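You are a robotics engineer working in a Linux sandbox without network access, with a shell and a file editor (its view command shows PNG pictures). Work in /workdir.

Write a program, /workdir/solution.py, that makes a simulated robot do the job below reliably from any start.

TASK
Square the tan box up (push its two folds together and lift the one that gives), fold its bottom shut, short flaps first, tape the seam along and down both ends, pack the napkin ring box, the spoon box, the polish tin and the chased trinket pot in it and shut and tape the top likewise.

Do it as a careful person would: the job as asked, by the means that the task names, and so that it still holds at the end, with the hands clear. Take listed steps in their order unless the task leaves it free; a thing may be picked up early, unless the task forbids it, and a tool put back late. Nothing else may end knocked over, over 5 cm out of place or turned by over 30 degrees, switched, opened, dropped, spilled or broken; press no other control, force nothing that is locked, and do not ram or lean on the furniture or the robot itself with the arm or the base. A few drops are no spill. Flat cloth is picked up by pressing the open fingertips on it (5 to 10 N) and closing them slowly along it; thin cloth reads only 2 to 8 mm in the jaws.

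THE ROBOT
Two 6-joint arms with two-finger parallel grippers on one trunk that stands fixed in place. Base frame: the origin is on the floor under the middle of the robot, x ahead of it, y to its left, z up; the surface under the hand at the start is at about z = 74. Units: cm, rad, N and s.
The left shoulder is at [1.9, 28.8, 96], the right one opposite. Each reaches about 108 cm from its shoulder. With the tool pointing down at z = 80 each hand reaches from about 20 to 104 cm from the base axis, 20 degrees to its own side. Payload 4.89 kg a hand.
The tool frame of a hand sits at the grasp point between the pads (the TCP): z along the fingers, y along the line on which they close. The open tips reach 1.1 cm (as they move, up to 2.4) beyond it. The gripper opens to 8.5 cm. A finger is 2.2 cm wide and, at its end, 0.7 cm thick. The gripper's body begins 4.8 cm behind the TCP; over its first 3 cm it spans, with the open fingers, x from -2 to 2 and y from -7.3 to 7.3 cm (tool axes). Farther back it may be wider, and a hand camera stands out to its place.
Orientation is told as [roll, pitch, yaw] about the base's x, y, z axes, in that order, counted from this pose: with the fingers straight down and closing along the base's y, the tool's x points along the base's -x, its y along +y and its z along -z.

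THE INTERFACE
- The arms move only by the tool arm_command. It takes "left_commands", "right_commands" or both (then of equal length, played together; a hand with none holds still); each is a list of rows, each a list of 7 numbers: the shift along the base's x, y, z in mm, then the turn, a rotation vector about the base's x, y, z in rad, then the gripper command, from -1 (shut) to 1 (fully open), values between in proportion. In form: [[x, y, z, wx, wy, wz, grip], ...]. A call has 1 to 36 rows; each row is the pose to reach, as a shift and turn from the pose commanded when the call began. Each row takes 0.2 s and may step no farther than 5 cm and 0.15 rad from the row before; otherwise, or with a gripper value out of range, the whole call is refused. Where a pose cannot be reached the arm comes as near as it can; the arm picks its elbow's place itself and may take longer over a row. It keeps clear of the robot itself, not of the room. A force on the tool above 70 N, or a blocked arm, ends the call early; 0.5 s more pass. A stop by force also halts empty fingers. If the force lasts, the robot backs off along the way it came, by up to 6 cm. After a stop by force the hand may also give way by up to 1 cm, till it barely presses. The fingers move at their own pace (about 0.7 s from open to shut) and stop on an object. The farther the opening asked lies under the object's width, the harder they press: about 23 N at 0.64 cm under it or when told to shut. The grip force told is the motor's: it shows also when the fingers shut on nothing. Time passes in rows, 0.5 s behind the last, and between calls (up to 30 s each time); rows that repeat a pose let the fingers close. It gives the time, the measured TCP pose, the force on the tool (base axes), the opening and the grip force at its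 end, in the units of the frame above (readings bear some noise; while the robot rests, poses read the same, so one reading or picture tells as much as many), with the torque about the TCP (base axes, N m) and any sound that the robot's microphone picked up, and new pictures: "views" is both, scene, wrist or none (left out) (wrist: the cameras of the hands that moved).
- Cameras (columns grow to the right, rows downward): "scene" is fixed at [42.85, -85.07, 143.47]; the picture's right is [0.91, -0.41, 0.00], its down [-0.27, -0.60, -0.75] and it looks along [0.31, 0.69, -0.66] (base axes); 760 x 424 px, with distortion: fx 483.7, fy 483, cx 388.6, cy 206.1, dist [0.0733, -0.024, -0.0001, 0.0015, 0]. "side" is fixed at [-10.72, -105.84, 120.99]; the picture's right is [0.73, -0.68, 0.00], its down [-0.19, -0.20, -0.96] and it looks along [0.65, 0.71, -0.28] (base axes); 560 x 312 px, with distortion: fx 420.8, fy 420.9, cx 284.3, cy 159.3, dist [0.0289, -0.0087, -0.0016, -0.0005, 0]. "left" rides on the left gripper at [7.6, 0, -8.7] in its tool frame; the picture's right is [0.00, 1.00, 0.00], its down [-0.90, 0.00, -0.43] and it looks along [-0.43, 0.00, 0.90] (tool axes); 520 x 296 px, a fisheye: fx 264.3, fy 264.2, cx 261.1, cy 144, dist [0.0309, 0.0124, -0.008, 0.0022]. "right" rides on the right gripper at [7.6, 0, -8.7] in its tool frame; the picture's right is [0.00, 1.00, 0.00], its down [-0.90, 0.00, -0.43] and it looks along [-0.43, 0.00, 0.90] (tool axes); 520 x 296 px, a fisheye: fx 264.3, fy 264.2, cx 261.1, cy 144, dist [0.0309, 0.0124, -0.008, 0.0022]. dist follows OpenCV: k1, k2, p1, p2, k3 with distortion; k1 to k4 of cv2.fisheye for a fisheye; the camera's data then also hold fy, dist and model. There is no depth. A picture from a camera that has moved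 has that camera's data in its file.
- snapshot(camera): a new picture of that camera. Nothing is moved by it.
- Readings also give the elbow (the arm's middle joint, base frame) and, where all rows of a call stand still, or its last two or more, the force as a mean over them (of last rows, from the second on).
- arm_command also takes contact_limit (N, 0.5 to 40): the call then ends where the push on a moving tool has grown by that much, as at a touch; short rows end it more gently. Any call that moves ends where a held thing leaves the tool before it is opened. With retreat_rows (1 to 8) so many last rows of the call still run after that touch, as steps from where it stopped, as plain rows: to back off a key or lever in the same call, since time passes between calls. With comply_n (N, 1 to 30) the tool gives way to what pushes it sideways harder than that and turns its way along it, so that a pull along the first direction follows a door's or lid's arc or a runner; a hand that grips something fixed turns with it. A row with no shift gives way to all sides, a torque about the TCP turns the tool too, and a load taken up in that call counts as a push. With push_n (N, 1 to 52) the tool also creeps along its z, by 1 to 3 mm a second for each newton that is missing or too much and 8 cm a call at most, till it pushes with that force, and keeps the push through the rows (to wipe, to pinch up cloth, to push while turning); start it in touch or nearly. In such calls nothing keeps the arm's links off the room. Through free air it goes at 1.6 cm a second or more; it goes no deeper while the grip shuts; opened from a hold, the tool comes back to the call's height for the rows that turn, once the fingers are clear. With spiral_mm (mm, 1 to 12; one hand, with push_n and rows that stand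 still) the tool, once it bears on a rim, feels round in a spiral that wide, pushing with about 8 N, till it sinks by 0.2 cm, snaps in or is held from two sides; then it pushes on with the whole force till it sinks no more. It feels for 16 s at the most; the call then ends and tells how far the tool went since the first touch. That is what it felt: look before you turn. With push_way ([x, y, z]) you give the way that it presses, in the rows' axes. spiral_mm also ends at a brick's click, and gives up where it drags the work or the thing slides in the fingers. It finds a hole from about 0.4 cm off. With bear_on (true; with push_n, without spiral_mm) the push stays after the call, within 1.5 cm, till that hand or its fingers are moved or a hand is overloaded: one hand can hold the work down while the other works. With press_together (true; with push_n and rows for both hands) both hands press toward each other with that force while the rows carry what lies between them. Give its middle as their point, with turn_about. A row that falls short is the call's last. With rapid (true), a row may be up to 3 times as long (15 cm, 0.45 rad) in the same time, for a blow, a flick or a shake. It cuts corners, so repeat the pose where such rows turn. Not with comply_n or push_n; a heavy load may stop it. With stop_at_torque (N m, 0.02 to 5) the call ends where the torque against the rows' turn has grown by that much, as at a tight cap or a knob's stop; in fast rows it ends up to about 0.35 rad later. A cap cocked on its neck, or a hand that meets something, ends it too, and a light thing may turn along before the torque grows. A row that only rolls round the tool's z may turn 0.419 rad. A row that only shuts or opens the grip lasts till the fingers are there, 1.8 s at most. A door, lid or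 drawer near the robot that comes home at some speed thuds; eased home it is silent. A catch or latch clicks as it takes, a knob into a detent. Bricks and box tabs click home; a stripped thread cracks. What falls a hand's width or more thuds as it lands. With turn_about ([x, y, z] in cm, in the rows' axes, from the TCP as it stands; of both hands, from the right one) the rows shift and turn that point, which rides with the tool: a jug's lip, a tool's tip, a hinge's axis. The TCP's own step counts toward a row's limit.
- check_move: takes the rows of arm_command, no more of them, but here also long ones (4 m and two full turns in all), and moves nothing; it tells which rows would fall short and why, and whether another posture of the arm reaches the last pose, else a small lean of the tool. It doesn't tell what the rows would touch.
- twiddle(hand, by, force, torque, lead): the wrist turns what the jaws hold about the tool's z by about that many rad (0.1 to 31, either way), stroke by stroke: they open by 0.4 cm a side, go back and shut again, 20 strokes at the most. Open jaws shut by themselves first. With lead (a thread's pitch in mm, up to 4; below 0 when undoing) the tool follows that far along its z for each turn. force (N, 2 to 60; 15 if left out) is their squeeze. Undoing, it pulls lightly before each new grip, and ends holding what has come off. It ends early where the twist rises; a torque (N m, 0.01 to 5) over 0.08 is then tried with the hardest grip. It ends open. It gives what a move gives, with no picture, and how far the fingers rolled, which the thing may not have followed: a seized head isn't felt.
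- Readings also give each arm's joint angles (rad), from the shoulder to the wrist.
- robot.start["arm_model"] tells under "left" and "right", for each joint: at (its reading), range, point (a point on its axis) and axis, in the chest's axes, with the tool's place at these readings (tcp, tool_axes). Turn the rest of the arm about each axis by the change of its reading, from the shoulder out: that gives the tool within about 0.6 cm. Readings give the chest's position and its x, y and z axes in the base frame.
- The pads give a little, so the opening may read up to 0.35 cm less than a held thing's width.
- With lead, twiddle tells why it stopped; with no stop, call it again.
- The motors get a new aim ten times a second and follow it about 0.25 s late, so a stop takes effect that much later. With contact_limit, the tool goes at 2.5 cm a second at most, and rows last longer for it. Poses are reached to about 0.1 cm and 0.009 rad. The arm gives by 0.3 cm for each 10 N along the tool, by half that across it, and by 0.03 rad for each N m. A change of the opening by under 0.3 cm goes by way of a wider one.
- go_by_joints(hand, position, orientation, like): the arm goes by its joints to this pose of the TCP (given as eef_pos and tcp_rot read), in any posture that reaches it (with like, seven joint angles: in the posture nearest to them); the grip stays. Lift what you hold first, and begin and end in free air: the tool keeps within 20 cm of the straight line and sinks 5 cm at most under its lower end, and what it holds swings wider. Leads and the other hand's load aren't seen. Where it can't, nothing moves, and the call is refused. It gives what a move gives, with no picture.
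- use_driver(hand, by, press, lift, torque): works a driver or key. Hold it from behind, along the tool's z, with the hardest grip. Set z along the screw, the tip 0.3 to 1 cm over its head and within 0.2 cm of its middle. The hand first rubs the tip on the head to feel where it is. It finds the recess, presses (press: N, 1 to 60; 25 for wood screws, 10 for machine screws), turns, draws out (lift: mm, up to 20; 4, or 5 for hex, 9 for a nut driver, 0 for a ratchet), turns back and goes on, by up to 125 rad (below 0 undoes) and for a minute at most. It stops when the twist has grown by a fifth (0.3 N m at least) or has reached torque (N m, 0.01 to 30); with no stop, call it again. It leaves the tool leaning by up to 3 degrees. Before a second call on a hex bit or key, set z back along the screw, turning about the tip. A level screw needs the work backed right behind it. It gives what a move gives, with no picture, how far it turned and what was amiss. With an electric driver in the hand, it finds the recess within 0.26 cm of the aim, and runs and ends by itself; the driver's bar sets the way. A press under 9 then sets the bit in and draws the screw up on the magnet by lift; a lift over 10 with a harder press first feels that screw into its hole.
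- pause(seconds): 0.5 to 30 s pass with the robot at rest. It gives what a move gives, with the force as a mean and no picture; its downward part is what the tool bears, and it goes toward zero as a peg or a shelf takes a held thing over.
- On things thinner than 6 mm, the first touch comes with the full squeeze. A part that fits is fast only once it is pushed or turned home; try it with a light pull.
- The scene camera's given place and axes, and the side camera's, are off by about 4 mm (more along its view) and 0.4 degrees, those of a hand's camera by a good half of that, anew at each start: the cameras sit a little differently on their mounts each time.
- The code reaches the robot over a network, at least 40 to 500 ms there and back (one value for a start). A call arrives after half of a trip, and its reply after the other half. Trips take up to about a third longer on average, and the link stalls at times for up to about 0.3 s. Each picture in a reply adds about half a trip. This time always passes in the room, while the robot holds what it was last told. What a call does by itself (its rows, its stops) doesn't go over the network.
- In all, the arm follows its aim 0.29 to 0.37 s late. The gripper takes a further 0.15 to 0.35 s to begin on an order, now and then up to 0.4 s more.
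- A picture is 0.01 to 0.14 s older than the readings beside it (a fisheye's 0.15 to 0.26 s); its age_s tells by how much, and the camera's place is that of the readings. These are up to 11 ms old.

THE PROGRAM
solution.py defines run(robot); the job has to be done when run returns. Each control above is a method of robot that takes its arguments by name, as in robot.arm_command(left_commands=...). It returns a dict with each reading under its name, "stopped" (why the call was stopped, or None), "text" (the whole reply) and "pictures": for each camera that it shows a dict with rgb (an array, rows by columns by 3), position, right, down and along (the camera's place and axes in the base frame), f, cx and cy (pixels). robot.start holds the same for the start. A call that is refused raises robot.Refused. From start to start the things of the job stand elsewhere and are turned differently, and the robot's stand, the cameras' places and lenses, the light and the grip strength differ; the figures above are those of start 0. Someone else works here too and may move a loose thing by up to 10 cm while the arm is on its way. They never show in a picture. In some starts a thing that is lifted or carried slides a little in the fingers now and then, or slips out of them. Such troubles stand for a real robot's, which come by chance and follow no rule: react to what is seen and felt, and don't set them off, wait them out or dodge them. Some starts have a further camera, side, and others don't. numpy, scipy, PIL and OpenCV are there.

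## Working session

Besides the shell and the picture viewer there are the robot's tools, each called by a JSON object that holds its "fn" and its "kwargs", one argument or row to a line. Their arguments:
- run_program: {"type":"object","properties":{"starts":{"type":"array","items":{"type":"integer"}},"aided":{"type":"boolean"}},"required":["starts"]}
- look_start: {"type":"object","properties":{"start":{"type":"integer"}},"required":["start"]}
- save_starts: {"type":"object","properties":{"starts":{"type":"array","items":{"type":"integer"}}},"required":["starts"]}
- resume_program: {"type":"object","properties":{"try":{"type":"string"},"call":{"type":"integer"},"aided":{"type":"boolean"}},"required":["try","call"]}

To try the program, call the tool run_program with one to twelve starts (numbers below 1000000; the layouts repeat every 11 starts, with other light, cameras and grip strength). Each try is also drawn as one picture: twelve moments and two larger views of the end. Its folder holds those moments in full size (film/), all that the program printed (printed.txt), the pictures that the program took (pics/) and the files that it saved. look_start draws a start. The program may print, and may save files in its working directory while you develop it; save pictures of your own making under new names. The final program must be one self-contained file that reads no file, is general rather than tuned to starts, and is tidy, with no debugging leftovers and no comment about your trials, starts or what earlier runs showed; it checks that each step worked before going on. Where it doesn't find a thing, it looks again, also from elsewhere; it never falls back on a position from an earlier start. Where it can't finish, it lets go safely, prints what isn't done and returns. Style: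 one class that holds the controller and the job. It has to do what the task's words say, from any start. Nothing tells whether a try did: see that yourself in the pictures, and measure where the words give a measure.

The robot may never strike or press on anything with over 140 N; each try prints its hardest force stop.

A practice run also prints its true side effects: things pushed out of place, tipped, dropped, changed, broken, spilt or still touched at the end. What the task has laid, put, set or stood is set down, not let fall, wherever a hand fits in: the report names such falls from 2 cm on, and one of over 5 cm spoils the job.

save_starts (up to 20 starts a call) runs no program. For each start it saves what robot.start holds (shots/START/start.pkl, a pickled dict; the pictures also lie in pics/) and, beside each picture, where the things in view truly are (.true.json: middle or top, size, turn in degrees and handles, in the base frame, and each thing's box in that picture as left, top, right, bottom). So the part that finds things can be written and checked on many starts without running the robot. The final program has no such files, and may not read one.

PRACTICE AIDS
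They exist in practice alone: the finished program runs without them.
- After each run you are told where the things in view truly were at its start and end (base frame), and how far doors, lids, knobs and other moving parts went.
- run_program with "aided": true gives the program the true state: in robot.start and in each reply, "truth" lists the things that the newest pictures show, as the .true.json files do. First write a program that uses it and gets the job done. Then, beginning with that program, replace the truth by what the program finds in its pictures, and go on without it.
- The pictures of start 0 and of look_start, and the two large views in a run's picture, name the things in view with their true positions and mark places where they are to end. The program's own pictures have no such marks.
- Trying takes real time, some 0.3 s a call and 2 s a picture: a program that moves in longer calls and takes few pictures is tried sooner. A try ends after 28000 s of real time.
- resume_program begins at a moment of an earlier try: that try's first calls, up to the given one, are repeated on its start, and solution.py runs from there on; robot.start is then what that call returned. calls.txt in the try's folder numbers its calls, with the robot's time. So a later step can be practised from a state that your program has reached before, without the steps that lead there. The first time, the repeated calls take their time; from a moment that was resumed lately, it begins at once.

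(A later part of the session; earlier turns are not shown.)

{"fn": "run_program", "kwargs": {
  "starts": [67,68,69,70,71,72,73,74,75,76,77]
}}

```text
start 67: the program ran to its end; ended at 989 s after 398 calls; force stops 0; side effects: none; picture: runs/057_start67/film.png
truly, at the start (base frame, cm): tan box middle [83.5, -14.6, 74.2], turned -118.0 degrees; napkin ring box middle [99.3, 14.8, 76.2], turned -109.0 degrees; tan box inside top [79.1, -12.3, 81.8], turned -118.0 degrees; spoon box middle [87.9, 10.0, 75.3], turned 91.0 degrees; polish tin middle [73.2, 10.1, 75.5], turned -179.0 degrees; chased trinket pot middle [69.4, 23.0, 75.9], turned -63.0 degrees; tan box back bottom flap middle [68.2, -23.4, 75.1], turned to 0.0 degrees (shut 90.0, open 0.0); tan box right bottom flap middle [66.8, -26.7, 74.4], turned to -0.0 degrees (shut 90.0, open 0.0); tan box back wall middle [76.4, -27.8, 75.1], turned to 178.0 degrees (shut 90.0, open 0.0); tan box right wall middle [74.8, -31.0, 74.4], turned to 2.0 degrees (shut 90.0, open 0.0); tan box back top flap middle [84.7, -32.3, 75.1], turned to 0.0 degrees (shut 90.0, open 0.0); tan box right top flap middle [82.7, -35.2, 74.4], turned to -0.0 degrees (shut 90.0, open 0.0); tan box front bottom flap middle [75.2, -10.2, 74.2], turned to 0.0 degrees (shut 90.0, open 0.0); tan box left bottom flap middle [77.2, -7.3, 74.8], turned to 0.0 degrees (shut 90.0, open 0.0); tan box left wall middle [85.2, -11.5, 74.8], turned to 2.0 degrees (shut 90.0, open 0.0); tan box front top flap middle [91.8, -19.0, 74.2], turned to 0.0 degrees (shut 90.0, open 0.0)
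truly, at the end (base frame, cm): tan box middle [79.2, -4.7, 79.7], turned -37.0 degrees; napkin ring box middle [71.3, -12.9, 76.9], turned -37.0 degrees; tan box inside top [74.6, -10.8, 74.8], turned -37.0 degrees; spoon box middle [77.3, -8.6, 76.0], turned 140.0 degrees; polish tin middle [69.3, -4.1, 76.2], turned -32.0 degrees; chased trinket pot middle [78.3, -17.2, 76.6], turned -155.0 degrees; tan box left top flap middle [68.5, -6.3, 84.8], turned to 92.1 degrees (shut 90.0, open 0.0); tan box right top flap middle [80.4, -15.1, 84.9], turned to 90.3 degrees (shut 90.0, open 0.0); tan box left wall middle [65.5, -3.9, 79.7], turned to 91.4 degrees (shut 90.0, open 0.0); tan box back top flap middle [71.9, -13.7, 85.3], turned to 90.3 degrees (shut 90.0, open 0.0); tan box front top flap middle [76.9, -7.7, 85.3], turned to 90.3 degrees (shut 90.0, open 0.0); tan box right wall middle [83.3, -17.5, 79.7], turned to 91.4 degrees (shut 90.0, open 0.0); tan box back wall middle [69.6, -16.7, 79.7], turned to 88.6 degrees (shut 90.0, open 0.0); tan box left bottom flap middle [68.5, -6.3, 74.5], turned to 89.7 degrees (shut 90.0, open 0.0); tan box right bottom flap middle [80.4, -15.1, 74.5], turned to 89.7 degrees (shut 90.0, open 0.0); tan box back bottom flap middle [71.9, -13.7, 74.2], turned to 90.0 degrees (shut 90.0, open 0.0)
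truly, parts that move: tan box back bottom flap turns from 90 (shut) to 0 (open) degrees: 0 at the start, 0 to 90.5 on the way, 90 at the end; tan box right bottom flap turns from 90 (shut) to 0 (open) degrees: -0 at the start, -0 to 155 on the way, 89.7 at the end; tan box back wall turns from 90 (shut) to 0 (open) degrees: 178 at the start, 45 to 178 on the way, 88.6 at the end; tan box right wall turns from 90 (shut) to 0 (open) degrees: 2 at the start, 2 to 135 on the way, 91.4 at the end; tan box back top flap turns from 90 (shut) to 0 (open) degrees: 0 at the start, -0.8 to 90.4 on the way, 90.3 at the end; tan box right top flap turns from 90 (shut) to 0 (open) degrees: -0 at the start, -0 to 146.1 on the way, 90.3 at the end; tan box front bottom flap turns from 90 (shut) to 0 (open) degrees: 0 at the start, -0.1 to 90.5 on the way, 90 at the end; tan box left bottom flap turns from 90 (shut) to 0 (open) degrees: 0 at the start, 0 to 159.2 on the way, 89.7 at the end
Trying again, because the chased trinket pot slipped out of the fingers.
Trying again, because the chased trinket pot slipped out of the fingers.
The box is packed, and taped at the bottom and the top.

start 68: the program ran to its end; ended at 922 s after 367 calls; force stops 0; side effects: none; picture: runs/057_start68/film.png
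truly, at the start (base frame, cm): tan box middle [76.2, -15.9, 74.2], turned -63.0 degrees; napkin ring box middle [97.4, 17.2, 76.2], turned -14.0 degrees; tan box inside top [71.8, -18.2, 81.8], turned -63.0 degrees; spoon box middle [77.5, 10.2, 75.3], turned 76.0 degrees; polish tin middle [80.0, 22.8, 75.5], turned -150.0 degrees; chased trinket pot middle [64.7, 12.9, 75.9], turned 100.0 degrees; tan box left bottom flap middle [66.6, -16.9, 74.8], turned to 0.0 degrees (shut 90.0, open 0.0); tan box front bottom flap middle [67.9, -20.2, 74.2], turned to 0.0 degrees (shut 90.0, open 0.0); tan box back bottom flap middle [74.8, -33.5, 75.1], turned to 0.0 degrees (shut 90.0, open 0.0); tan box left wall middle [74.6, -12.8, 74.8], turned to 2.0 degrees (shut 90.0, open 0.0); tan box right bottom flap middle [76.8, -36.5, 74.4], turned to -0.0 degrees (shut 90.0, open 0.0); tan box back wall middle [83.1, -29.2, 75.1], turned to 178.0 degrees (shut 90.0, open 0.0)
truly, at the end (base frame, cm): tan box middle [77.6, -4.8, 79.7], turned -38.0 degrees; napkin ring box middle [70.1, -13.9, 76.9], turned -38.0 degrees; tan box inside top [72.9, -10.9, 74.8], turned -38.0 degrees; spoon box middle [76.8, -9.8, 76.0], turned -42.0 degrees; polish tin middle [68.6, -4.7, 76.2], turned -10.0 degrees; chased trinket pot middle [77.2, -18.3, 76.6], turned 76.0 degrees; tan box left top flap middle [67.2, -6.4, 84.8], turned to 91.5 degrees (shut 90.0, open 0.0); tan box right top flap middle [78.8, -15.5, 84.8], turned to 91.0 degrees (shut 90.0, open 0.0); tan box left wall middle [64.1, -4.1, 79.7], turned to 89.3 degrees (shut 90.0, open 0.0); tan box front top flap middle [75.3, -7.8, 85.3], turned to 90.4 degrees (shut 90.0, open 0.0); tan box back top flap middle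 [70.7, -14.0, 85.3], turned to 90.3 degrees (shut 90.0, open 0.0); tan box right wall middle [81.8, -17.8, 79.7], turned to 89.3 degrees (shut 90.0, open 0.0); tan box back wall middle [68.3, -17.1, 79.7], turned to 90.7 degrees (shut 90.0, open 0.0); blue tape gun middle [83.2, -48.2, 76.9], turned 2.0 degrees; tan box left bottom flap middle [67.2, -6.4, 74.5], turned to 89.7 degrees (shut 90.0, open 0.0); tan box right bottom flap middle [78.8, -15.5, 74.5], turned to 89.7 degrees (shut 90.0, open 0.0)
truly, parts that move: tan box left bottom flap turns from 90 (shut) to 0 (open) degrees: 0 at the start, 0 to 166.8 on the way, 89.7 at the end; tan box front bottom flap turns from 90 (shut) to 0 (open) degrees: 0 at the start, -0.1 to 90.7 on the way, 90 at the end; tan box back bottom flap turns from 90 (shut) to 0 (open) degrees: 0 at the start, 0 to 90.6 on the way, 90 at the end; tan box left wall turns from 90 (shut) to 0 (open) degrees: 2 at the start, 2 to 135 on the way, 89.3 at the end; tan box right bottom flap turns from 90 (shut) to 0 (open) degrees: -0 at the start, -0 to 148.7 on the way, 89.7 at the end; tan box back wall turns from 90 (shut) to 0 (open) degrees: 178 at the start, 45 to 178 on the way, 90.7 at the end; tan box left top flap turns from 90 (shut) to 0 (open) degrees: 0 at the start, 0 to 152.3 on the way, 91.5 at the end; tan box front top flap turns from 90 (shut) to 0 (open) degrees: 0 at the start, 0 to 90.4 on the way, 90.4 at the end
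Trying again, because the spoon box slipped out of the fingers.
The box is packed, and taped at the bottom and the top.

start 69: the program ran to its end; ended at 913 s after 349 calls; force stops 0; side effects: none; picture: runs/057_start69/film.png
truly, at the start (base frame, cm): tan box middle [87.5, -9.2, 74.2], turned -122.0 degrees; napkin ring box middle [81.2, 19.5, 76.2], turned 54.0 degrees; tan box inside top [83.3, -6.5, 81.8], turned -122.0 degrees; spoon box middle [91.8, 17.1, 75.3], turned -88.0 degrees; polish tin middle [68.7, 10.0, 75.5], turned -118.0 degrees; chased trinket pot middle [68.4, 20.8, 75.9], turned -155.0 degrees; tan box right bottom flap middle [70.0, -20.0, 74.4], turned to -0.0 degrees (shut 90.0, open 0.0); tan box back bottom flap middle [71.6, -16.9, 75.1], turned to 0.0 degrees (shut 90.0, open 0.0); tan box right wall middle [77.6, -24.8, 74.4], turned to 2.0 degrees (shut 90.0, open 0.0); tan box back wall middle [79.5, -21.9, 75.1], turned to 178.0 degrees (shut 90.0, open 0.0); tan box front bottom flap middle [79.5, -4.2, 74.2], turned to 0.0 degrees (shut 90.0, open 0.0); tan box left bottom flap middle [81.7, -1.4, 74.8], turned to 0.0 degrees (shut 90.0, open 0.0); tan box right top flap middle [85.2, -29.6, 74.4], turned to -0.0 degrees (shut 90.0, open 0.0); tan box back top flap middle [87.4, -26.9, 75.1], turned to 0.0 degrees (shut 90.0, open 0.0); tan box left wall middle [89.4, -6.2, 74.8], turned to 2.0 degrees (shut 90.0, open 0.0)
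truly, at the end (base frame, cm): tan box middle [78.9, -5.2, 79.7], turned -37.0 degrees; napkin ring box middle [71.7, -13.9, 76.9], turned 142.0 degrees; tan box inside top [74.2, -11.3, 74.8], turned -37.0 degrees; spoon box middle [77.5, -9.9, 76.0], turned 139.0 degrees; polish tin middle [69.5, -5.1, 76.2], turned 25.0 degrees; chased trinket pot middle [78.7, -18.8, 76.6], turned 166.0 degrees; tan box left top flap middle [68.3, -6.8, 84.9], turned to 90.2 degrees (shut 90.0, open 0.0); tan box right top flap middle [80.1, -15.7, 84.9], turned to 90.3 degrees (shut 90.0, open 0.0); tan box left wall middle [65.3, -4.5, 79.7], turned to 90.5 degrees (shut 90.0, open 0.0); tan box back top flap middle [71.8, -14.3, 85.3], turned to 90.2 degrees (shut 90.0, open 0.0); tan box front top flap middle [76.6, -8.2, 85.3], turned to 90.3 degrees (shut 90.0, open 0.0); tan box right wall middle [83.1, -18.0, 79.7], turned to 90.5 degrees (shut 90.0, open 0.0); tan box back wall middle [69.4, -17.3, 79.7], turned to 89.5 degrees (shut 90.0, open 0.0); blue tape gun middle [88.5, -49.2, 76.9], turned 35.0 degrees; tan box left bottom flap middle [68.3, -6.8, 74.5], turned to 89.7 degrees (shut 90.0, open 0.0); tan box right bottom flap middle [80.1, -15.7, 74.5], turned to 89.7 degrees (shut 90.0, open 0.0)
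truly, parts that move: tan box right bottom flap turns from 90 (shut) to 0 (open) degrees: -0 at the start, -0 to 155 on the way, 89.7 at the end; tan box back bottom flap turns from 90 (shut) to 0 (open) degrees: 0 at the start, 0 to 90.6 on the way, 90 at the end; tan box right wall turns from 90 (shut) to 0 (open) degrees: 2 at the start, 2 to 135 on the way, 90.5 at the end; tan box back wall turns from 90 (shut) to 0 (open) degrees: 178 at the start, 45 to 178 on the way, 89.5 at the end; tan box front bottom flap turns from 90 (shut) to 0 (open) degrees: 0 at the start, -0.1 to 90.6 on the way, 90 at the end; tan box left bottom flap turns from 90 (shut) to 0 (open) degrees: 0 at the start, 0 to 158.9 on the way, 89.7 at the end; tan box right top flap turns from 90 (shut) to 0 (open) degrees: -0 at the start, -0 to 146.9 on the way, 90.3 at the end; tan box back top flap turns from 90 (shut) to 0 (open) degrees: 0 at the start, 0 to 90.3 on the way, 90.2 at the end
The box is packed, and taped at the bottom and the top.

start 70: the program ran to its end; ended at 917 s after 355 calls; force stops 0; side effects: none; picture: runs/057_start70/film.png
truly, at the start (base frame, cm): tan box middle [82.6, -3.9, 74.2], turned -107.0 degrees; napkin ring box middle [77.7, 18.2, 76.2], turned -89.0 degrees; tan box inside top [77.9, -2.5, 81.8], turned -107.0 degrees; spoon box middle [65.4, 17.3, 75.3], turned 19.0 degrees; polish tin middle [65.0, 3.7, 75.5], turned -10.0 degrees; chased trinket pot middle [71.6, 30.6, 75.9], turned 97.0 degrees; tan box right bottom flap middle [68.6, -19.0, 74.4], turned to -0.0 degrees (shut 90.0, open 0.0); tan box back bottom flap middle [69.3, -15.5, 75.1], turned to 0.0 degrees (shut 90.0, open 0.0); tan box right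 wall middle [77.2, -21.7, 74.4], turned to 2.0 degrees (shut 90.0, open 0.0); tan box back wall middle [78.3, -18.3, 75.1], turned to 178.0 degrees (shut 90.0, open 0.0); tan box right top flap middle [85.8, -24.3, 74.4], turned to -0.0 degrees (shut 90.0, open 0.0); tan box back top flap middle [87.2, -21.0, 75.1], turned to 0.0 degrees (shut 90.0, open 0.0); tan box front bottom flap middle [73.7, -1.2, 74.2], turned to 0.0 degrees (shut 90.0, open 0.0); tan box left bottom flap middle [75.1, 2.0, 74.8], turned to 0.0 degrees (shut 90.0, open 0.0); tan box left wall middle [83.7, -0.6, 74.8], turned to 2.0 degrees (shut 90.0, open 0.0); tan box front top flap middle [91.6, -6.7, 74.2], turned to 0.0 degrees (shut 90.0, open 0.0)
truly, at the end (base frame, cm): tan box middle [77.7, -4.7, 79.7], turned -38.0 degrees; napkin ring box middle [70.0, -13.5, 76.9], turned 142.0 degrees; tan box inside top [73.0, -10.8, 74.8], turned -38.0 degrees; spoon box middle [77.2, -10.0, 76.0], turned -41.0 degrees; polish tin middle [68.3, -4.5, 76.2], turned 149.0 degrees; chased trinket pot middle [77.4, -18.2, 76.6], turned 61.0 degrees; tan box left top flap middle [67.4, -6.4, 84.9], turned to 90.6 degrees (shut 90.0, open 0.0); tan box right top flap middle [78.9, -15.5, 84.9], turned to 90.1 degrees (shut 90.0, open 0.0); tan box left wall middle [64.3, -4.1, 79.7], turned to 88.1 degrees (shut 90.0, open 0.0); tan box front top flap middle [75.3, -7.7, 85.3], turned to 90.3 degrees (shut 90.0, open 0.0); tan box back top flap middle [71.0, -14.1, 85.3], turned to 90.2 degrees (shut 90.0, open 0.0); tan box right wall middle [82.0, -17.8, 79.7], turned to 88.1 degrees (shut 90.0, open 0.0); tan box back wall middle [68.6, -17.2, 79.7], turned to 91.9 degrees (shut 90.0, open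 0.0); tan box left bottom flap middle [67.4, -6.4, 74.5], turned to 89.7 degrees (shut 90.0, open 0.0); blue tape gun middle [82.0, -52.2, 76.9], turned 15.0 degrees; tan box right bottom flap middle [78.9, -15.5, 74.5], turned to 89.7 degrees (shut 90.0, open 0.0)
truly, parts that move: tan box right bottom flap turns from 90 (shut) to 0 (open) degrees: -0 at the start, -0 to 157.2 on the way, 89.7 at the end; tan box back bottom flap turns from 90 (shut) to 0 (open) degrees: 0 at the start, 0 to 90.5 on the way, 90.1 at the end; tan box right wall turns from 90 (shut) to 0 (open) degrees: 2 at the start, 2 to 135 on the way, 88.1 at the end; tan box back wall turns from 90 (shut) to 0 (open) degrees: 178 at the start, 45 to 178 on the way, 91.9 at the end; tan box right top flap turns from 90 (shut) to 0 (open) degrees: -0 at the start, -0 to 146.3 on the way, 90.1 at the end; tan box back top flap turns from 90 (shut) to 0 (open) degrees: 0 at the start, -0.6 to 90.4 on the way, 90.2 at the end; tan box front bottom flap turns from 90 (shut) to 0 (open) degrees: 0 at the start, -0.1 to 90.5 on the way, 90 at the end; tan box left bottom flap turns from 90 (shut) to 0 (open) degrees: 0 at the start, 0 to 157 on the way, 89.7 at the end
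The box is packed, and taped at the bottom and the top.

start 71: the program ran to its end; ended at 927 s after 390 calls; force stops 0; side effects: none; picture: runs/057_start71/film.png
truly, at the start (base frame, cm): tan box middle [73.5, -18.4, 74.2], turned -36.0 degrees; napkin ring box middle [94.5, 5.4, 76.2], turned 108.0 degrees; tan box inside top [70.6, -22.4, 81.8], turned -36.0 degrees; spoon box middle [79.8, 11.0, 75.3], turned -86.0 degrees; polish tin middle [61.4, -1.9, 75.5], turned 3.0 degrees; chased trinket pot middle [71.0, 13.1, 75.9], turned 80.0 degrees; tan box left bottom flap middle [65.4, -23.6, 74.8], turned to 0.0 degrees (shut 90.0, open 0.0); tan box front bottom flap middle [68.0, -26.0, 74.2], turned to 0.0 degrees (shut 90.0, open 0.0); tan box back bottom flap middle [80.1, -34.8, 75.1], turned to 0.0 degrees (shut 90.0, open 0.0); tan box left wall middle [70.7, -16.3, 74.8], turned to 2.0 degrees (shut 90.0, open 0.0); tan box right bottom flap middle [83.2, -36.5, 74.4], turned to -0.0 degrees (shut 90.0, open 0.0); tan box back wall middle [85.7, -27.2, 75.1], turned to 178.0 degrees (shut 90.0, open 0.0); tan box left top flap middle [76.0, -9.0, 74.8], turned to 0.0 degrees (shut 90.0, open 0.0); tan box front top flap middle [79.1, -10.8, 74.2], turned to 0.0 degrees (shut 90.0, open 0.0); tan box back top flap middle [91.2, -19.6, 75.1], turned to 0.0 degrees (shut 90.0, open 0.0); blue tape gun middle [86.5, -51.8, 76.9], turned 19.0 degrees
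truly, at the end (base frame, cm): tan box middle [77.7, -4.7, 79.7], turned -38.0 degrees; napkin ring box middle [70.7, -13.4, 76.9], turned 141.0 degrees; tan box inside top [73.0, -10.8, 74.8], turned -38.0 degrees; spoon box middle [77.1, -10.2, 76.0], turned -42.0 degrees; polish tin middle [68.7, -4.8, 76.2], turned 145.0 degrees; chased trinket pot middle [77.4, -18.5, 76.6], turned 58.0 degrees; tan box left top flap middle [67.5, -6.3, 84.9], turned to 90.0 degrees (shut 90.0, open 0.0); tan box right top flap middle [78.9, -15.6, 84.9], turned to 90.0 degrees (shut 90.0, open 0.0); tan box left wall middle [64.4, -4.0, 79.7], turned to 87.9 degrees (shut 90.0, open 0.0); tan box front top flap middle [75.4, -7.7, 85.3], turned to 90.3 degrees (shut 90.0, open 0.0); tan box back top flap middle [71.0, -14.1, 85.3], turned to 90.2 degrees (shut 90.0, open 0.0); tan box right wall middle [82.0, -17.8, 79.7], turned to 87.9 degrees (shut 90.0, open 0.0); tan box back wall middle [68.7, -17.1, 79.7], turned to 92.1 degrees (shut 90.0, open 0.0); tan box left bottom flap middle [67.5, -6.3, 74.5], turned to 89.7 degrees (shut 90.0, open 0.0); blue tape gun middle [85.9, -51.8, 76.9], turned 19.0 degrees; tan box right bottom flap middle [78.9, -15.6, 74.5], turned to 89.7 degrees (shut 90.0, open 0.0)
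truly, parts that move: tan box left bottom flap turns from 90 (shut) to 0 (open) degrees: 0 at the start, 0 to 166.4 on the way, 89.7 at the end; tan box front bottom flap turns from 90 (shut) to 0 (open) degrees: 0 at the start, -0.1 to 90.6 on the way, 90 at the end; tan box back bottom flap turns from 90 (shut) to 0 (open) degrees: 0 at the start, 0 to 90.4 on the way, 90 at the end; tan box left wall turns from 90 (shut) to 0 (open) degrees: 2 at the start, 2 to 135 on the way, 87.9 at the end; tan box right bottom flap turns from 90 (shut) to 0 (open) degrees: -0 at the start, -0 to 154.8 on the way, 89.7 at the end; tan box back wall turns from 90 (shut) to 0 (open) degrees: 178 at the start, 45 to 178 on the way, 92.1 at the end; tan box left top flap turns from 90 (shut) to 0 (open) degrees: 0 at the start, 0 to 147.6 on the way, 90 at the end; tan box front top flap turns from 90 (shut) to 0 (open) degrees: 0 at the start, 0 to 90.3 on the way, 90.3 at the end
The box is packed, and taped at the bottom and the top.

start 72: the program ran to its end; ended at 899 s after 373 calls; force stops 0; side effects: none; picture: runs/057_start72/film.png
truly, at the start (base frame, cm): tan box middle [79.0, -7.2, 74.2], turned -78.0 degrees; napkin ring box middle [100.4, 13.7, 76.2], turned 139.0 degrees; tan box inside top [74.2, -8.2, 81.8], turned -78.0 degrees; spoon box middle [81.7, 13.2, 75.3], turned -80.0 degrees; polish tin middle [71.9, 16.9, 75.5], turned 34.0 degrees; chased trinket pot middle [63.8, 26.3, 75.9], turned 91.0 degrees; tan box back bottom flap middle [72.9, -23.8, 75.1], turned to 0.0 degrees (shut 90.0, open 0.0); tan box right bottom flap middle [74.0, -27.2, 74.4], turned to -0.0 degrees (shut 90.0, open 0.0); tan box front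 bottom flap middle [69.8, -9.1, 74.2], turned to 0.0 degrees (shut 90.0, open 0.0); tan box back wall middle [82.1, -21.9, 75.1], turned to 178.0 degrees (shut 90.0, open 0.0); tan box left bottom flap middle [69.5, -5.6, 74.8], turned to 0.0 degrees (shut 90.0, open 0.0); tan box right wall middle [82.9, -25.3, 74.4], turned to 2.0 degrees (shut 90.0, open 0.0); blue tape gun middle [81.8, -40.9, 76.9], turned 17.0 degrees; tan box left wall middle [78.3, -3.8, 74.8], turned to 2.0 degrees (shut 90.0, open 0.0)
truly, at the end (base frame, cm): tan box middle [77.9, -0.3, 79.7], turned -37.0 degrees; napkin ring box middle [70.5, -8.6, 76.9], turned 143.0 degrees; tan box inside top [73.2, -6.4, 74.8], turned -37.0 degrees; spoon box middle [77.1, -5.5, 76.0], turned -42.0 degrees; polish tin middle [68.3, 0.0, 76.2], turned 177.0 degrees; chased trinket pot middle [77.4, -13.4, 76.6], turned 52.0 degrees; tan box left top flap middle [67.3, -2.0, 84.9], turned to 90.3 degrees (shut 90.0, open 0.0); tan box right top flap middle [79.1, -10.8, 84.9], turned to 90.2 degrees (shut 90.0, open 0.0); tan box left wall middle [64.3, 0.3, 79.7], turned to 90.2 degrees (shut 90.0, open 0.0); tan box back top flap middle [70.8, -9.5, 85.3], turned to 90.2 degrees (shut 90.0, open 0.0); tan box front top flap middle [75.6, -3.4, 85.3], turned to 90.3 degrees (shut 90.0, open 0.0); tan box right wall middle [82.1, -13.2, 79.7], turned to 90.2 degrees (shut 90.0, open 0.0); blue tape gun middle [82.0, -40.8, 76.9], turned 16.0 degrees; tan box back wall middle [68.5, -12.5, 79.7], turned to 89.8 degrees (shut 90.0, open 0.0); tan box left bottom flap middle [67.3, -2.0, 74.5], turned to 89.7 degrees (shut 90.0, open 0.0); tan box right bottom flap middle [79.1, -10.8, 74.5], turned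 to 89.7 degrees (shut 90.0, open 0.0)
truly, parts that move: tan box back bottom flap turns from 90 (shut) to 0 (open) degrees: 0 at the start, 0 to 90.7 on the way, 90.1 at the end; tan box right bottom flap turns from 90 (shut) to 0 (open) degrees: -0 at the start, -0 to 153.3 on the way, 89.7 at the end; tan box front bottom flap turns from 90 (shut) to 0 (open) degrees: 0 at the start, -0.1 to 90.7 on the way, 90 at the end; tan box back wall turns from 90 (shut) to 0 (open) degrees: 178 at the start, 45 to 178 on the way, 89.8 at the end; tan box left bottom flap turns from 90 (shut) to 0 (open) degrees: 0 at the start, 0 to 161.5 on the way, 89.7 at the end; tan box right wall turns from 90 (shut) to 0 (open) degrees: 2 at the start, 2 to 135 on the way, 90.2 at the end; tan box left wall turns from 90 (shut) to 0 (open) degrees: 2 at the start, 2 to 135 on the way, 90.2 at the end; tan box left top flap turns from 90 (shut) to 0 (open) degrees: 0 at the start, 0 to 150.1 on the way, 90.3 at the end
The box is packed, and taped at the bottom and the top.

start 73: the program ran to its end; ended at 926 s after 339 calls; force stops 0; side effects: none; picture: runs/057_start73/film.png
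truly, at the start (base frame, cm): tan box middle [76.5, -2.5, 74.2], turned -90.0 degrees; napkin ring box middle [79.1, 32.4, 76.2], turned 133.0 degrees; tan box inside top [71.5, -2.5, 81.8], turned -90.0 degrees; spoon box middle [65.6, 31.2, 75.3], turned 130.0 degrees; polish tin middle [75.6, 16.8, 75.5], turned 123.0 degrees; chased trinket pot middle [95.1, 10.9, 75.9], turned -151.0 degrees; tan box back bottom flap middle [67.1, -17.5, 75.1], turned to 0.0 degrees (shut 90.0, open 0.0); tan box right bottom flap middle [67.5, -21.0, 74.4], turned to -0.0 degrees (shut 90.0, open 0.0); tan box front bottom flap middle [67.1, -2.5, 74.2], turned to 0.0 degrees (shut 90.0, open 0.0); tan box left bottom flap middle [67.5, 1.0, 74.8], turned to 0.0 degrees (shut 90.0, open 0.0); tan box back wall middle [76.5, -17.5, 75.1], turned to 178.0 degrees (shut 90.0, open 0.0); tan box right wall middle [76.5, -21.0, 74.4], turned to 2.0 degrees (shut 90.0, open 0.0); tan box left wall middle [76.5, 1.0, 74.8], turned to 2.0 degrees (shut 90.0, open 0.0); tan box back top flap middle [85.9, -17.5, 75.1], turned to 0.0 degrees (shut 90.0, open 0.0); tan box right top flap middle [85.5, -21.0, 74.4], turned to -0.0 degrees (shut 90.0, open 0.0)
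truly, at the end (base frame, cm): tan box middle [77.6, -3.9, 79.7], turned -39.0 degrees; napkin ring box middle [69.2, -12.2, 76.8], turned -39.0 degrees; tan box inside top [72.8, -9.9, 74.8], turned -39.0 degrees; spoon box middle [77.0, -9.2, 76.0], turned 137.0 degrees; polish tin middle [67.7, -3.3, 76.2], turned -83.0 degrees; chased trinket pot middle [77.0, -17.2, 76.6], turned -175.0 degrees; tan box left top flap middle [67.2, -5.3, 84.9], turned to 90.0 degrees (shut 90.0, open 0.0); tan box right top flap middle [78.6, -14.6, 84.9], turned to 90.0 degrees (shut 90.0, open 0.0); tan box left wall middle [64.1, -3.0, 79.7], turned to 89.2 degrees (shut 90.0, open 0.0); tan box front top flap middle [75.2, -6.9, 85.3], turned to 90.3 degrees (shut 90.0, open 0.0); tan box back top flap middle [70.6, -13.0, 85.3], turned to 90.2 degrees (shut 90.0, open 0.0); tan box right wall middle [81.6, -16.9, 79.7], turned to 89.2 degrees (shut 90.0, open 0.0); blue tape gun middle [78.5, -43.6, 76.9], turned 9.0 degrees; tan box back wall middle [68.2, -16.0, 79.7], turned to 90.8 degrees (shut 90.0, open 0.0); tan box left bottom flap middle [67.2, -5.3, 74.5], turned to 89.7 degrees (shut 90.0, open 0.0); tan box right bottom flap middle [78.6, -14.6, 74.5], turned to 89.7 degrees (shut 90.0, open 0.0)
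truly, parts that move: tan box back bottom flap turns from 90 (shut) to 0 (open) degrees: 0 at the start, 0 to 90.6 on the way, 90 at the end; tan box right bottom flap turns from 90 (shut) to 0 (open) degrees: -0 at the start, -0 to 152.9 on the way, 89.7 at the end; tan box front bottom flap turns from 90 (shut) to 0 (open) degrees: 0 at the start, -0.1 to 90.8 on the way, 90 at the end; tan box left bottom flap turns from 90 (shut) to 0 (open) degrees: 0 at the start, 0 to 166.6 on the way, 89.7 at the end; tan box back wall turns from 90 (shut) to 0 (open) degrees: 178 at the start, 45 to 178 on the way, 90.8 at the end; tan box right wall turns from 90 (shut) to 0 (open) degrees: 2 at the start, 2 to 135 on the way, 89.2 at the end; tan box left wall turns from 90 (shut) to 0 (open) degrees: 2 at the start, 2 to 135 on the way, 89.2 at the end; tan box back top flap turns from 90 (shut) to 0 (open) degrees: 0 at the start, 0 to 90.3 on the way, 90.2 at the end
The box is packed, and taped at the bottom and the top.

start 74: the program ran to its end; ended at 1004 s after 395 calls; force stops 0; side effects: none; picture: runs/057_start74/film.png
truly, at the start (base frame, cm): tan box middle [75.8, -21.1, 74.2], turned -94.0 degrees; napkin ring box middle [102.1, -3.0, 76.2], turned -158.0 degrees; tan box inside top [70.9, -20.7, 81.8], turned -94.0 degrees; spoon box middle [88.2, 7.2, 75.3], turned 161.0 degrees; polish tin middle [71.3, 4.8, 75.5], turned -92.0 degrees; chased trinket pot middle [85.9, -3.5, 75.9], turned 14.0 degrees; tan box back bottom flap middle [65.3, -35.3, 75.1], turned to 0.0 degrees (shut 90.0, open 0.0); tan box right bottom flap middle [65.5, -38.8, 74.4], turned to -0.0 degrees (shut 90.0, open 0.0); tan box back wall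 middle [74.7, -36.0, 75.1], turned to 178.0 degrees (shut 90.0, open 0.0); tan box right wall middle [74.4, -39.5, 74.4], turned to 2.0 degrees (shut 90.0, open 0.0); tan box front bottom flap middle [66.4, -20.4, 74.2], turned to 0.0 degrees (shut 90.0, open 0.0); tan box left bottom flap middle [67.1, -16.9, 74.8], turned to 0.0 degrees (shut 90.0, open 0.0); tan box right top flap middle [83.4, -40.2, 74.4], turned to -0.0 degrees (shut 90.0, open 0.0); tan box back top flap middle [84.0, -36.7, 75.1], turned to 0.0 degrees (shut 90.0, open 0.0); tan box left wall middle [76.1, -17.6, 74.8], turned to 2.0 degrees (shut 90.0, open 0.0)
truly, at the end (base frame, cm): tan box middle [78.8, -4.9, 79.7], turned -38.0 degrees; napkin ring box middle [71.1, -13.6, 76.9], turned 142.0 degrees; tan box inside top [74.0, -10.9, 74.8], turned -38.0 degrees; spoon box middle [77.2, -9.1, 76.0], turned 139.0 degrees; polish tin middle [69.3, -4.0, 76.2], turned 77.0 degrees; chased trinket pot middle [78.6, -18.1, 76.6], turned -14.0 degrees; tan box left top flap middle [68.4, -6.4, 84.9], turned to 90.6 degrees (shut 90.0, open 0.0); tan box right top flap middle [79.9, -15.6, 84.9], turned to 90.3 degrees (shut 90.0, open 0.0); tan box left wall middle [65.3, -4.1, 79.7], turned to 89.1 degrees (shut 90.0, open 0.0); tan box front top flap middle [76.4, -7.9, 85.3], turned to 90.3 degrees (shut 90.0, open 0.0); tan box back top flap middle [71.8, -14.1, 85.3], turned to 90.2 degrees (shut 90.0, open 0.0); tan box right wall middle [82.9, -17.9, 79.7], turned to 89.1 degrees (shut 90.0, open 0.0); tan box back wall middle [69.4, -17.1, 79.7], turned to 90.9 degrees (shut 90.0, open 0.0); tan box left bottom flap middle [68.4, -6.4, 74.5], turned to 89.7 degrees (shut 90.0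, open 0.0); leaflet middle [107.4, -34.2, 87.3], turned -88.0 degrees; tan box right bottom flap middle [79.9, -15.6, 74.5], turned to 89.7 degrees (shut 90.0, open 0.0)
truly, parts that move: tan box back bottom flap turns from 90 (shut) to 0 (open) degrees: 0 at the start, 0 to 90.7 on the way, 90 at the end; tan box right bottom flap turns from 90 (shut) to 0 (open) degrees: -0 at the start, -0 to 149.5 on the way, 89.7 at the end; tan box back wall turns from 90 (shut) to 0 (open) degrees: 178 at the start, 45 to 178 on the way, 90.9 at the end; tan box right wall turns from 90 (shut) to 0 (open) degrees: 2 at the start, 2 to 135 on the way, 89.1 at the end; tan box front bottom flap turns from 90 (shut) to 0 (open) degrees: 0 at the start, -0.1 to 90.8 on the way, 90 at the end; tan box left bottom flap turns from 90 (shut) to 0 (open) degrees: 0 at the start, 0 to 167 on the way, 89.7 at the end; tan box right top flap turns from 90 (shut) to 0 (open) degrees: -0 at the start, -0 to 146.5 on the way, 90.3 at the end; tan box back top flap turns from 90 (shut) to 0 (open) degrees: 0 at the start, -0.2 to 90.4 on the way, 90.2 at the end
The box is packed, and taped at the bottom and the top.

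start 75: the program ran to its end; ended at 847 s after 347 calls; force stops 0; side effects: none; picture: runs/057_start75/film.png
truly, at the start (base frame, cm): tan box middle [81.5, -12.5, 74.2], turned -90.0 degrees; napkin ring box middle [92.8, 5.6, 76.2], turned -109.0 degrees; tan box inside top [76.5, -12.5, 81.8], turned -90.0 degrees; spoon box middle [73.9, 26.4, 75.3], turned 142.0 degrees; polish tin middle [85.1, 23.8, 75.5], turned 87.0 degrees; chased trinket pot middle [72.3, 2.1, 75.9], turned 171.0 degrees; tan box back bottom flap middle [72.1, -27.5, 75.1], turned to 0.0 degrees (shut 90.0, open 0.0); tan box right bottom flap middle [72.5, -31.0, 74.4], turned to -0.0 degrees (shut 90.0, open 0.0); tan box back wall middle [81.5, -27.5, 75.1], turned to 178.0 degrees (shut 90.0, open 0.0); tan box right wall middle [81.5, -31.0, 74.4], turned to 2.0 degrees (shut 90.0, open 0.0); tan box front bottom flap middle [72.1, -12.5, 74.2], turned to 0.0 degrees (shut 90.0, open 0.0); tan box left bottom flap middle [72.5, -9.0, 74.8], turned to 0.0 degrees (shut 90.0, open 0.0); tan box back top flap middle [90.9, -27.5, 75.1], turned to 0.0 degrees (shut 90.0, open 0.0); tan box right top flap middle [90.5, -31.0, 74.4], turned to -0.0 degrees (shut 90.0, open 0.0); tan box left wall middle [81.5, -9.0, 74.8], turned to 2.0 degrees (shut 90.0, open 0.0); blue tape gun middle [83.9, -53.6, 76.9], turned 10.0 degrees
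truly, at the end (base frame, cm): tan box middle [78.5, -5.1, 79.7], turned -37.0 degrees; napkin ring box middle [71.2, -14.3, 76.9], turned -37.0 degrees; tan box inside top [73.9, -11.2, 74.8], turned -37.0 degrees; spoon box middle [77.1, -9.7, 76.0], turned 140.0 degrees; polish tin middle [69.6, -4.6, 76.2], turned -133.0 degrees; chased trinket pot middle [78.0, -18.1, 76.6], turned 152.0 degrees; tan box left top flap middle [67.8, -6.8, 84.9], turned to 90.0 degrees (shut 90.0, open 0.0); tan box right top flap middle [79.7, -15.5, 84.9], turned to 90.0 degrees (shut 90.0, open 0.0); tan box left wall middle [64.8, -4.4, 79.7], turned to 91.2 degrees (shut 90.0, open 0.0); tan box back top flap middle [71.3, -14.1, 85.3], turned to 90.2 degrees (shut 90.0, open 0.0); tan box front top flap middle [76.2, -8.2, 85.3], turned to 90.3 degrees (shut 90.0, open 0.0); tan box right wall middle [82.7, -17.9, 79.7], turned to 91.2 degrees (shut 90.0, open 0.0); tan box back wall middle [69.0, -17.2, 79.7], turned to 88.8 degrees (shut 90.0, open 0.0); tan box left bottom flap middle [67.8, -6.8, 74.5], turned to 89.7 degrees (shut 90.0, open 0.0); blue tape gun middle [83.5, -53.7, 76.9], turned 9.0 degrees; tan box right bottom flap middle [79.7, -15.5, 74.5], turned to 89.7 degrees (shut 90.0, open 0.0)
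truly, parts that move: tan box back bottom flap turns from 90 (shut) to 0 (open) degrees: 0 at the start, 0 to 90.5 on the way, 90 at the end; tan box right bottom flap turns from 90 (shut) to 0 (open) degrees: -0 at the start, -0 to 158.6 on the way, 89.7 at the end; tan box back wall turns from 90 (shut) to 0 (open) degrees: 178 at the start, 45 to 178 on the way, 88.8 at the end; tan box right wall turns from 90 (shut) to 0 (open) degrees: 2 at the start, 2 to 135 on the way, 91.2 at the end; tan box front bottom flap turns from 90 (shut) to 0 (open) degrees: 0 at the start, -0.1 to 90.6 on the way, 90 at the end; tan box left bottom flap turns from 90 (shut) to 0 (open) degrees: 0 at the start, 0 to 156.7 on the way, 89.7 at the end; tan box back top flap turns from 90 (shut) to 0 (open) degrees: 0 at the start, -0.3 to 90.3 on the way, 90.2 at the end; tan box right top flap turns from 90 (shut) to 0 (open) degrees: -0 at the start, -0 to 146.3 on the way, 90 at the end
The box is packed, and taped at the bottom and the top.

start 76: the program ran to its end; ended at 1039 s after 414 calls; force stops 0; side effects: none; picture: runs/057_start76/film.png
truly, at the start (base frame, cm): tan box middle [79.2, -6.0, 74.2], turned -75.0 degrees; napkin ring box middle [96.1, 35.7, 76.2], turned 145.0 degrees; tan box inside top [74.4, -7.3, 81.8], turned -75.0 degrees; spoon box middle [78.9, 12.0, 75.3], turned 179.0 degrees; polish tin middle [77.0, 41.2, 75.5], turned -23.0 degrees; chased trinket pot middle [87.7, 20.8, 75.9], turned 177.0 degrees; tan box front bottom flap middle [70.1, -8.4, 74.2], turned to 0.0 degrees (shut 90.0, open 0.0); tan box left bottom flap middle [69.6, -4.9, 74.8], turned to 0.0 degrees (shut 90.0, open 0.0); tan box back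 bottom flap middle [74.1, -22.9, 75.1], turned to 0.0 degrees (shut 90.0, open 0.0); tan box right bottom flap middle [75.4, -26.2, 74.4], turned to -0.0 degrees (shut 90.0, open 0.0); tan box left wall middle [78.2, -2.6, 74.8], turned to 2.0 degrees (shut 90.0, open 0.0); tan box back wall middle [83.1, -20.4, 75.1], turned to 178.0 degrees (shut 90.0, open 0.0); tan box right wall middle [84.1, -23.8, 74.4], turned to 2.0 degrees (shut 90.0, open 0.0)
truly, at the end (base frame, cm): tan box middle [79.2, -3.7, 79.7], turned -36.0 degrees; napkin ring box middle [72.8, -12.5, 76.9], turned -36.0 degrees; tan box inside top [74.7, -9.9, 74.8], turned -36.0 degrees; spoon box middle [77.7, -7.6, 76.0], turned 141.0 degrees; polish tin middle [69.8, -2.8, 76.2], turned -65.0 degrees; chased trinket pot middle [79.1, -16.9, 76.6], turned 136.0 degrees; tan box left top flap middle [68.6, -5.6, 84.9], turned to 90.0 degrees (shut 90.0, open 0.0); tan box right top flap middle [80.6, -14.2, 84.9], turned to 90.0 degrees (shut 90.0, open 0.0); tan box left wall middle [65.5, -3.3, 79.7], turned to 90.8 degrees (shut 90.0, open 0.0); tan box back top flap middle [72.2, -12.9, 85.3], turned to 90.2 degrees (shut 90.0, open 0.0); tan box front top flap middle [76.9, -6.8, 85.3], turned to 90.3 degrees (shut 90.0, open 0.0); tan box right wall middle [83.6, -16.5, 79.7], turned to 90.8 degrees (shut 90.0, open 0.0); blue tape gun middle [81.5, -47.5, 76.9], turned 25.0 degrees; tan box back wall middle [70.0, -16.0, 79.7], turned to 89.2 degrees (shut 90.0, open 0.0); tan box left bottom flap middle [68.6, -5.6, 74.5], turned to 89.7 degrees (shut 90.0, open 0.0); tan box right bottom flap middle [80.6, -14.2, 74.5], turned to 89.7 degrees (shut 90.0, open 0.0)
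truly, parts that move: tan box front bottom flap turns from 90 (shut) to 0 (open) degrees: 0 at the start, -0.1 to 90.4 on the way, 90 at the end; tan box left bottom flap turns from 90 (shut) to 0 (open) degrees: 0 at the start, 0 to 165.9 on the way, 89.7 at the end; tan box back bottom flap turns from 90 (shut) to 0 (open) degrees: 0 at the start, 0 to 90.4 on the way, 90 at the end; tan box right bottom flap turns from 90 (shut) to 0 (open) degrees: -0 at the start, -0 to 145.2 on the way, 89.7 at the end; tan box left wall turns from 90 (shut) to 0 (open) degrees: 2 at the start, 2 to 135 on the way, 90.8 at the end; tan box back wall turns from 90 (shut) to 0 (open) degrees: 178 at the start, 45 to 178 on the way, 89.2 at the end; tan box right wall turns from 90 (shut) to 0 (open) degrees: 2 at the start, 2 to 135 on the way, 90.8 at the end; tan box left top flap turns from 90 (shut) to 0 (open) degrees: 0 at the start, 0 to 137.4 on the way, 90 at the end
Trying again, because the polish tin slipped out of the fingers.
Trying again, because the napkin ring box slipped out of the fingers.
Trying again, because the napkin ring box slipped out of the fingers.
The box is packed, and taped at the bottom and the top.

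start 77: the program ran to its end; ended at 899 s after 364 calls; force stops 0; side effects: none; picture: runs/057_start77/film.png
truly, at the start (base frame, cm): tan box middle [86.0, -28.5, 74.2], turned -118.0 degrees; napkin ring box middle [66.2, -5.4, 76.2], turned 68.0 degrees; tan box inside top [81.6, -26.2, 81.8], turned -118.0 degrees; spoon box middle [86.0, -3.7, 75.3], turned -119.0 degrees; polish tin middle [73.1, 17.5, 75.5], turned 70.0 degrees; chased trinket pot middle [85.9, 13.8, 75.9], turned -24.0 degrees; tan box right bottom flap middle [69.3, -40.6, 74.4], turned to -0.0 degrees (shut 90.0, open 0.0); tan box back bottom flap middle [70.7, -37.3, 75.1], turned to 0.0 degrees (shut 90.0, open 0.0); tan box right wall middle [77.3, -44.9, 74.4], turned to 2.0 degrees (shut 90.0, open 0.0); tan box back wall middle [78.9, -41.8, 75.1], turned to 178.0 degrees (shut 90.0, open 0.0); tan box front bottom flap middle [77.7, -24.1, 74.2], turned to 0.0 degrees (shut 90.0, open 0.0); tan box left bottom flap middle [79.7, -21.2, 74.8], turned to 0.0 degrees (shut 90.0, open 0.0); tan box right top flap middle [85.2, -49.1, 74.4], turned to -0.0 degrees (shut 90.0, open 0.0); tan box back top flap middle [87.2, -46.2, 75.1], turned to 0.0 degrees (shut 90.0, open 0.0); tan box left wall middle [87.6, -25.4, 74.8], turned to 2.0 degrees (shut 90.0, open 0.0)
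truly, at the end (base frame, cm): tan box middle [78.0, -5.1, 79.7], turned -38.0 degrees; napkin ring box middle [70.2, -13.8, 76.9], turned 142.0 degrees; tan box inside top [73.2, -11.1, 74.8], turned -38.0 degrees; spoon box middle [77.3, -10.4, 76.0], turned 139.0 degrees; polish tin middle [68.3, -4.6, 76.2], turned -132.0 degrees; chased trinket pot middle [77.8, -18.0, 76.6], turned -62.0 degrees; tan box left top flap middle [67.4, -6.6, 84.9], turned to 90.2 degrees (shut 90.0, open 0.0); tan box right top flap middle [79.1, -15.7, 84.9], turned to 90.1 degrees (shut 90.0, open 0.0); tan box left wall middle [64.4, -4.3, 79.7], turned to 89.8 degrees (shut 90.0, open 0.0); tan box front top flap middle [75.6, -8.1, 85.3], turned to 90.3 degrees (shut 90.0, open 0.0); tan box back top flap middle [70.9, -14.2, 85.3], turned to 90.2 degrees (shut 90.0, open 0.0); tan box right wall middle [82.1, -18.0, 79.7], turned to 89.8 degrees (shut 90.0, open 0.0); tan box back wall middle [68.6, -17.3, 79.7], turned to 90.2 degrees (shut 90.0, open 0.0); tan box left bottom flap middle [67.4, -6.6, 74.5], turned to 89.7 degrees (shut 90.0, open 0.0); tan box right bottom flap middle [79.1, -15.7, 74.5], turned to 89.7 degrees (shut 90.0, open 0.0); tan box front bottom flap middle [75.6, -8.1, 74.2], turned to 90.0 degrees (shut 90.0, open 0.0)
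truly, parts that move: tan box right bottom flap turns from 90 (shut) to 0 (open) degrees: -0 at the start, -0 to 158.8 on the way, 89.7 at the end; tan box back bottom flap turns from 90 (shut) to 0 (open) degrees: 0 at the start, 0 to 90.7 on the way, 90 at the end; tan box right wall turns from 90 (shut) to 0 (open) degrees: 2 at the start, 2 to 135 on the way, 89.8 at the end; tan box back wall turns from 90 (shut) to 0 (open) degrees: 178 at the start, 45 to 178 on the way, 90.2 at the end; tan box front bottom flap turns from 90 (shut) to 0 (open) degrees: 0 at the start, -0.1 to 90.7 on the way, 90 at the end; tan box left bottom flap turns from 90 (shut) to 0 (open) degrees: 0 at the start, 0 to 155.5 on the way, 89.7 at the end; tan box right top flap turns from 90 (shut) to 0 (open) degrees: -0 at the start, -0 to 146.4 on the way, 90.1 at the end; tan box back top flap turns from 90 (shut) to 0 (open) degrees: 0 at the start, -0.3 to 90.3 on the way, 90.2 at the end
The box is packed, and taped at the bottom and the top.
```

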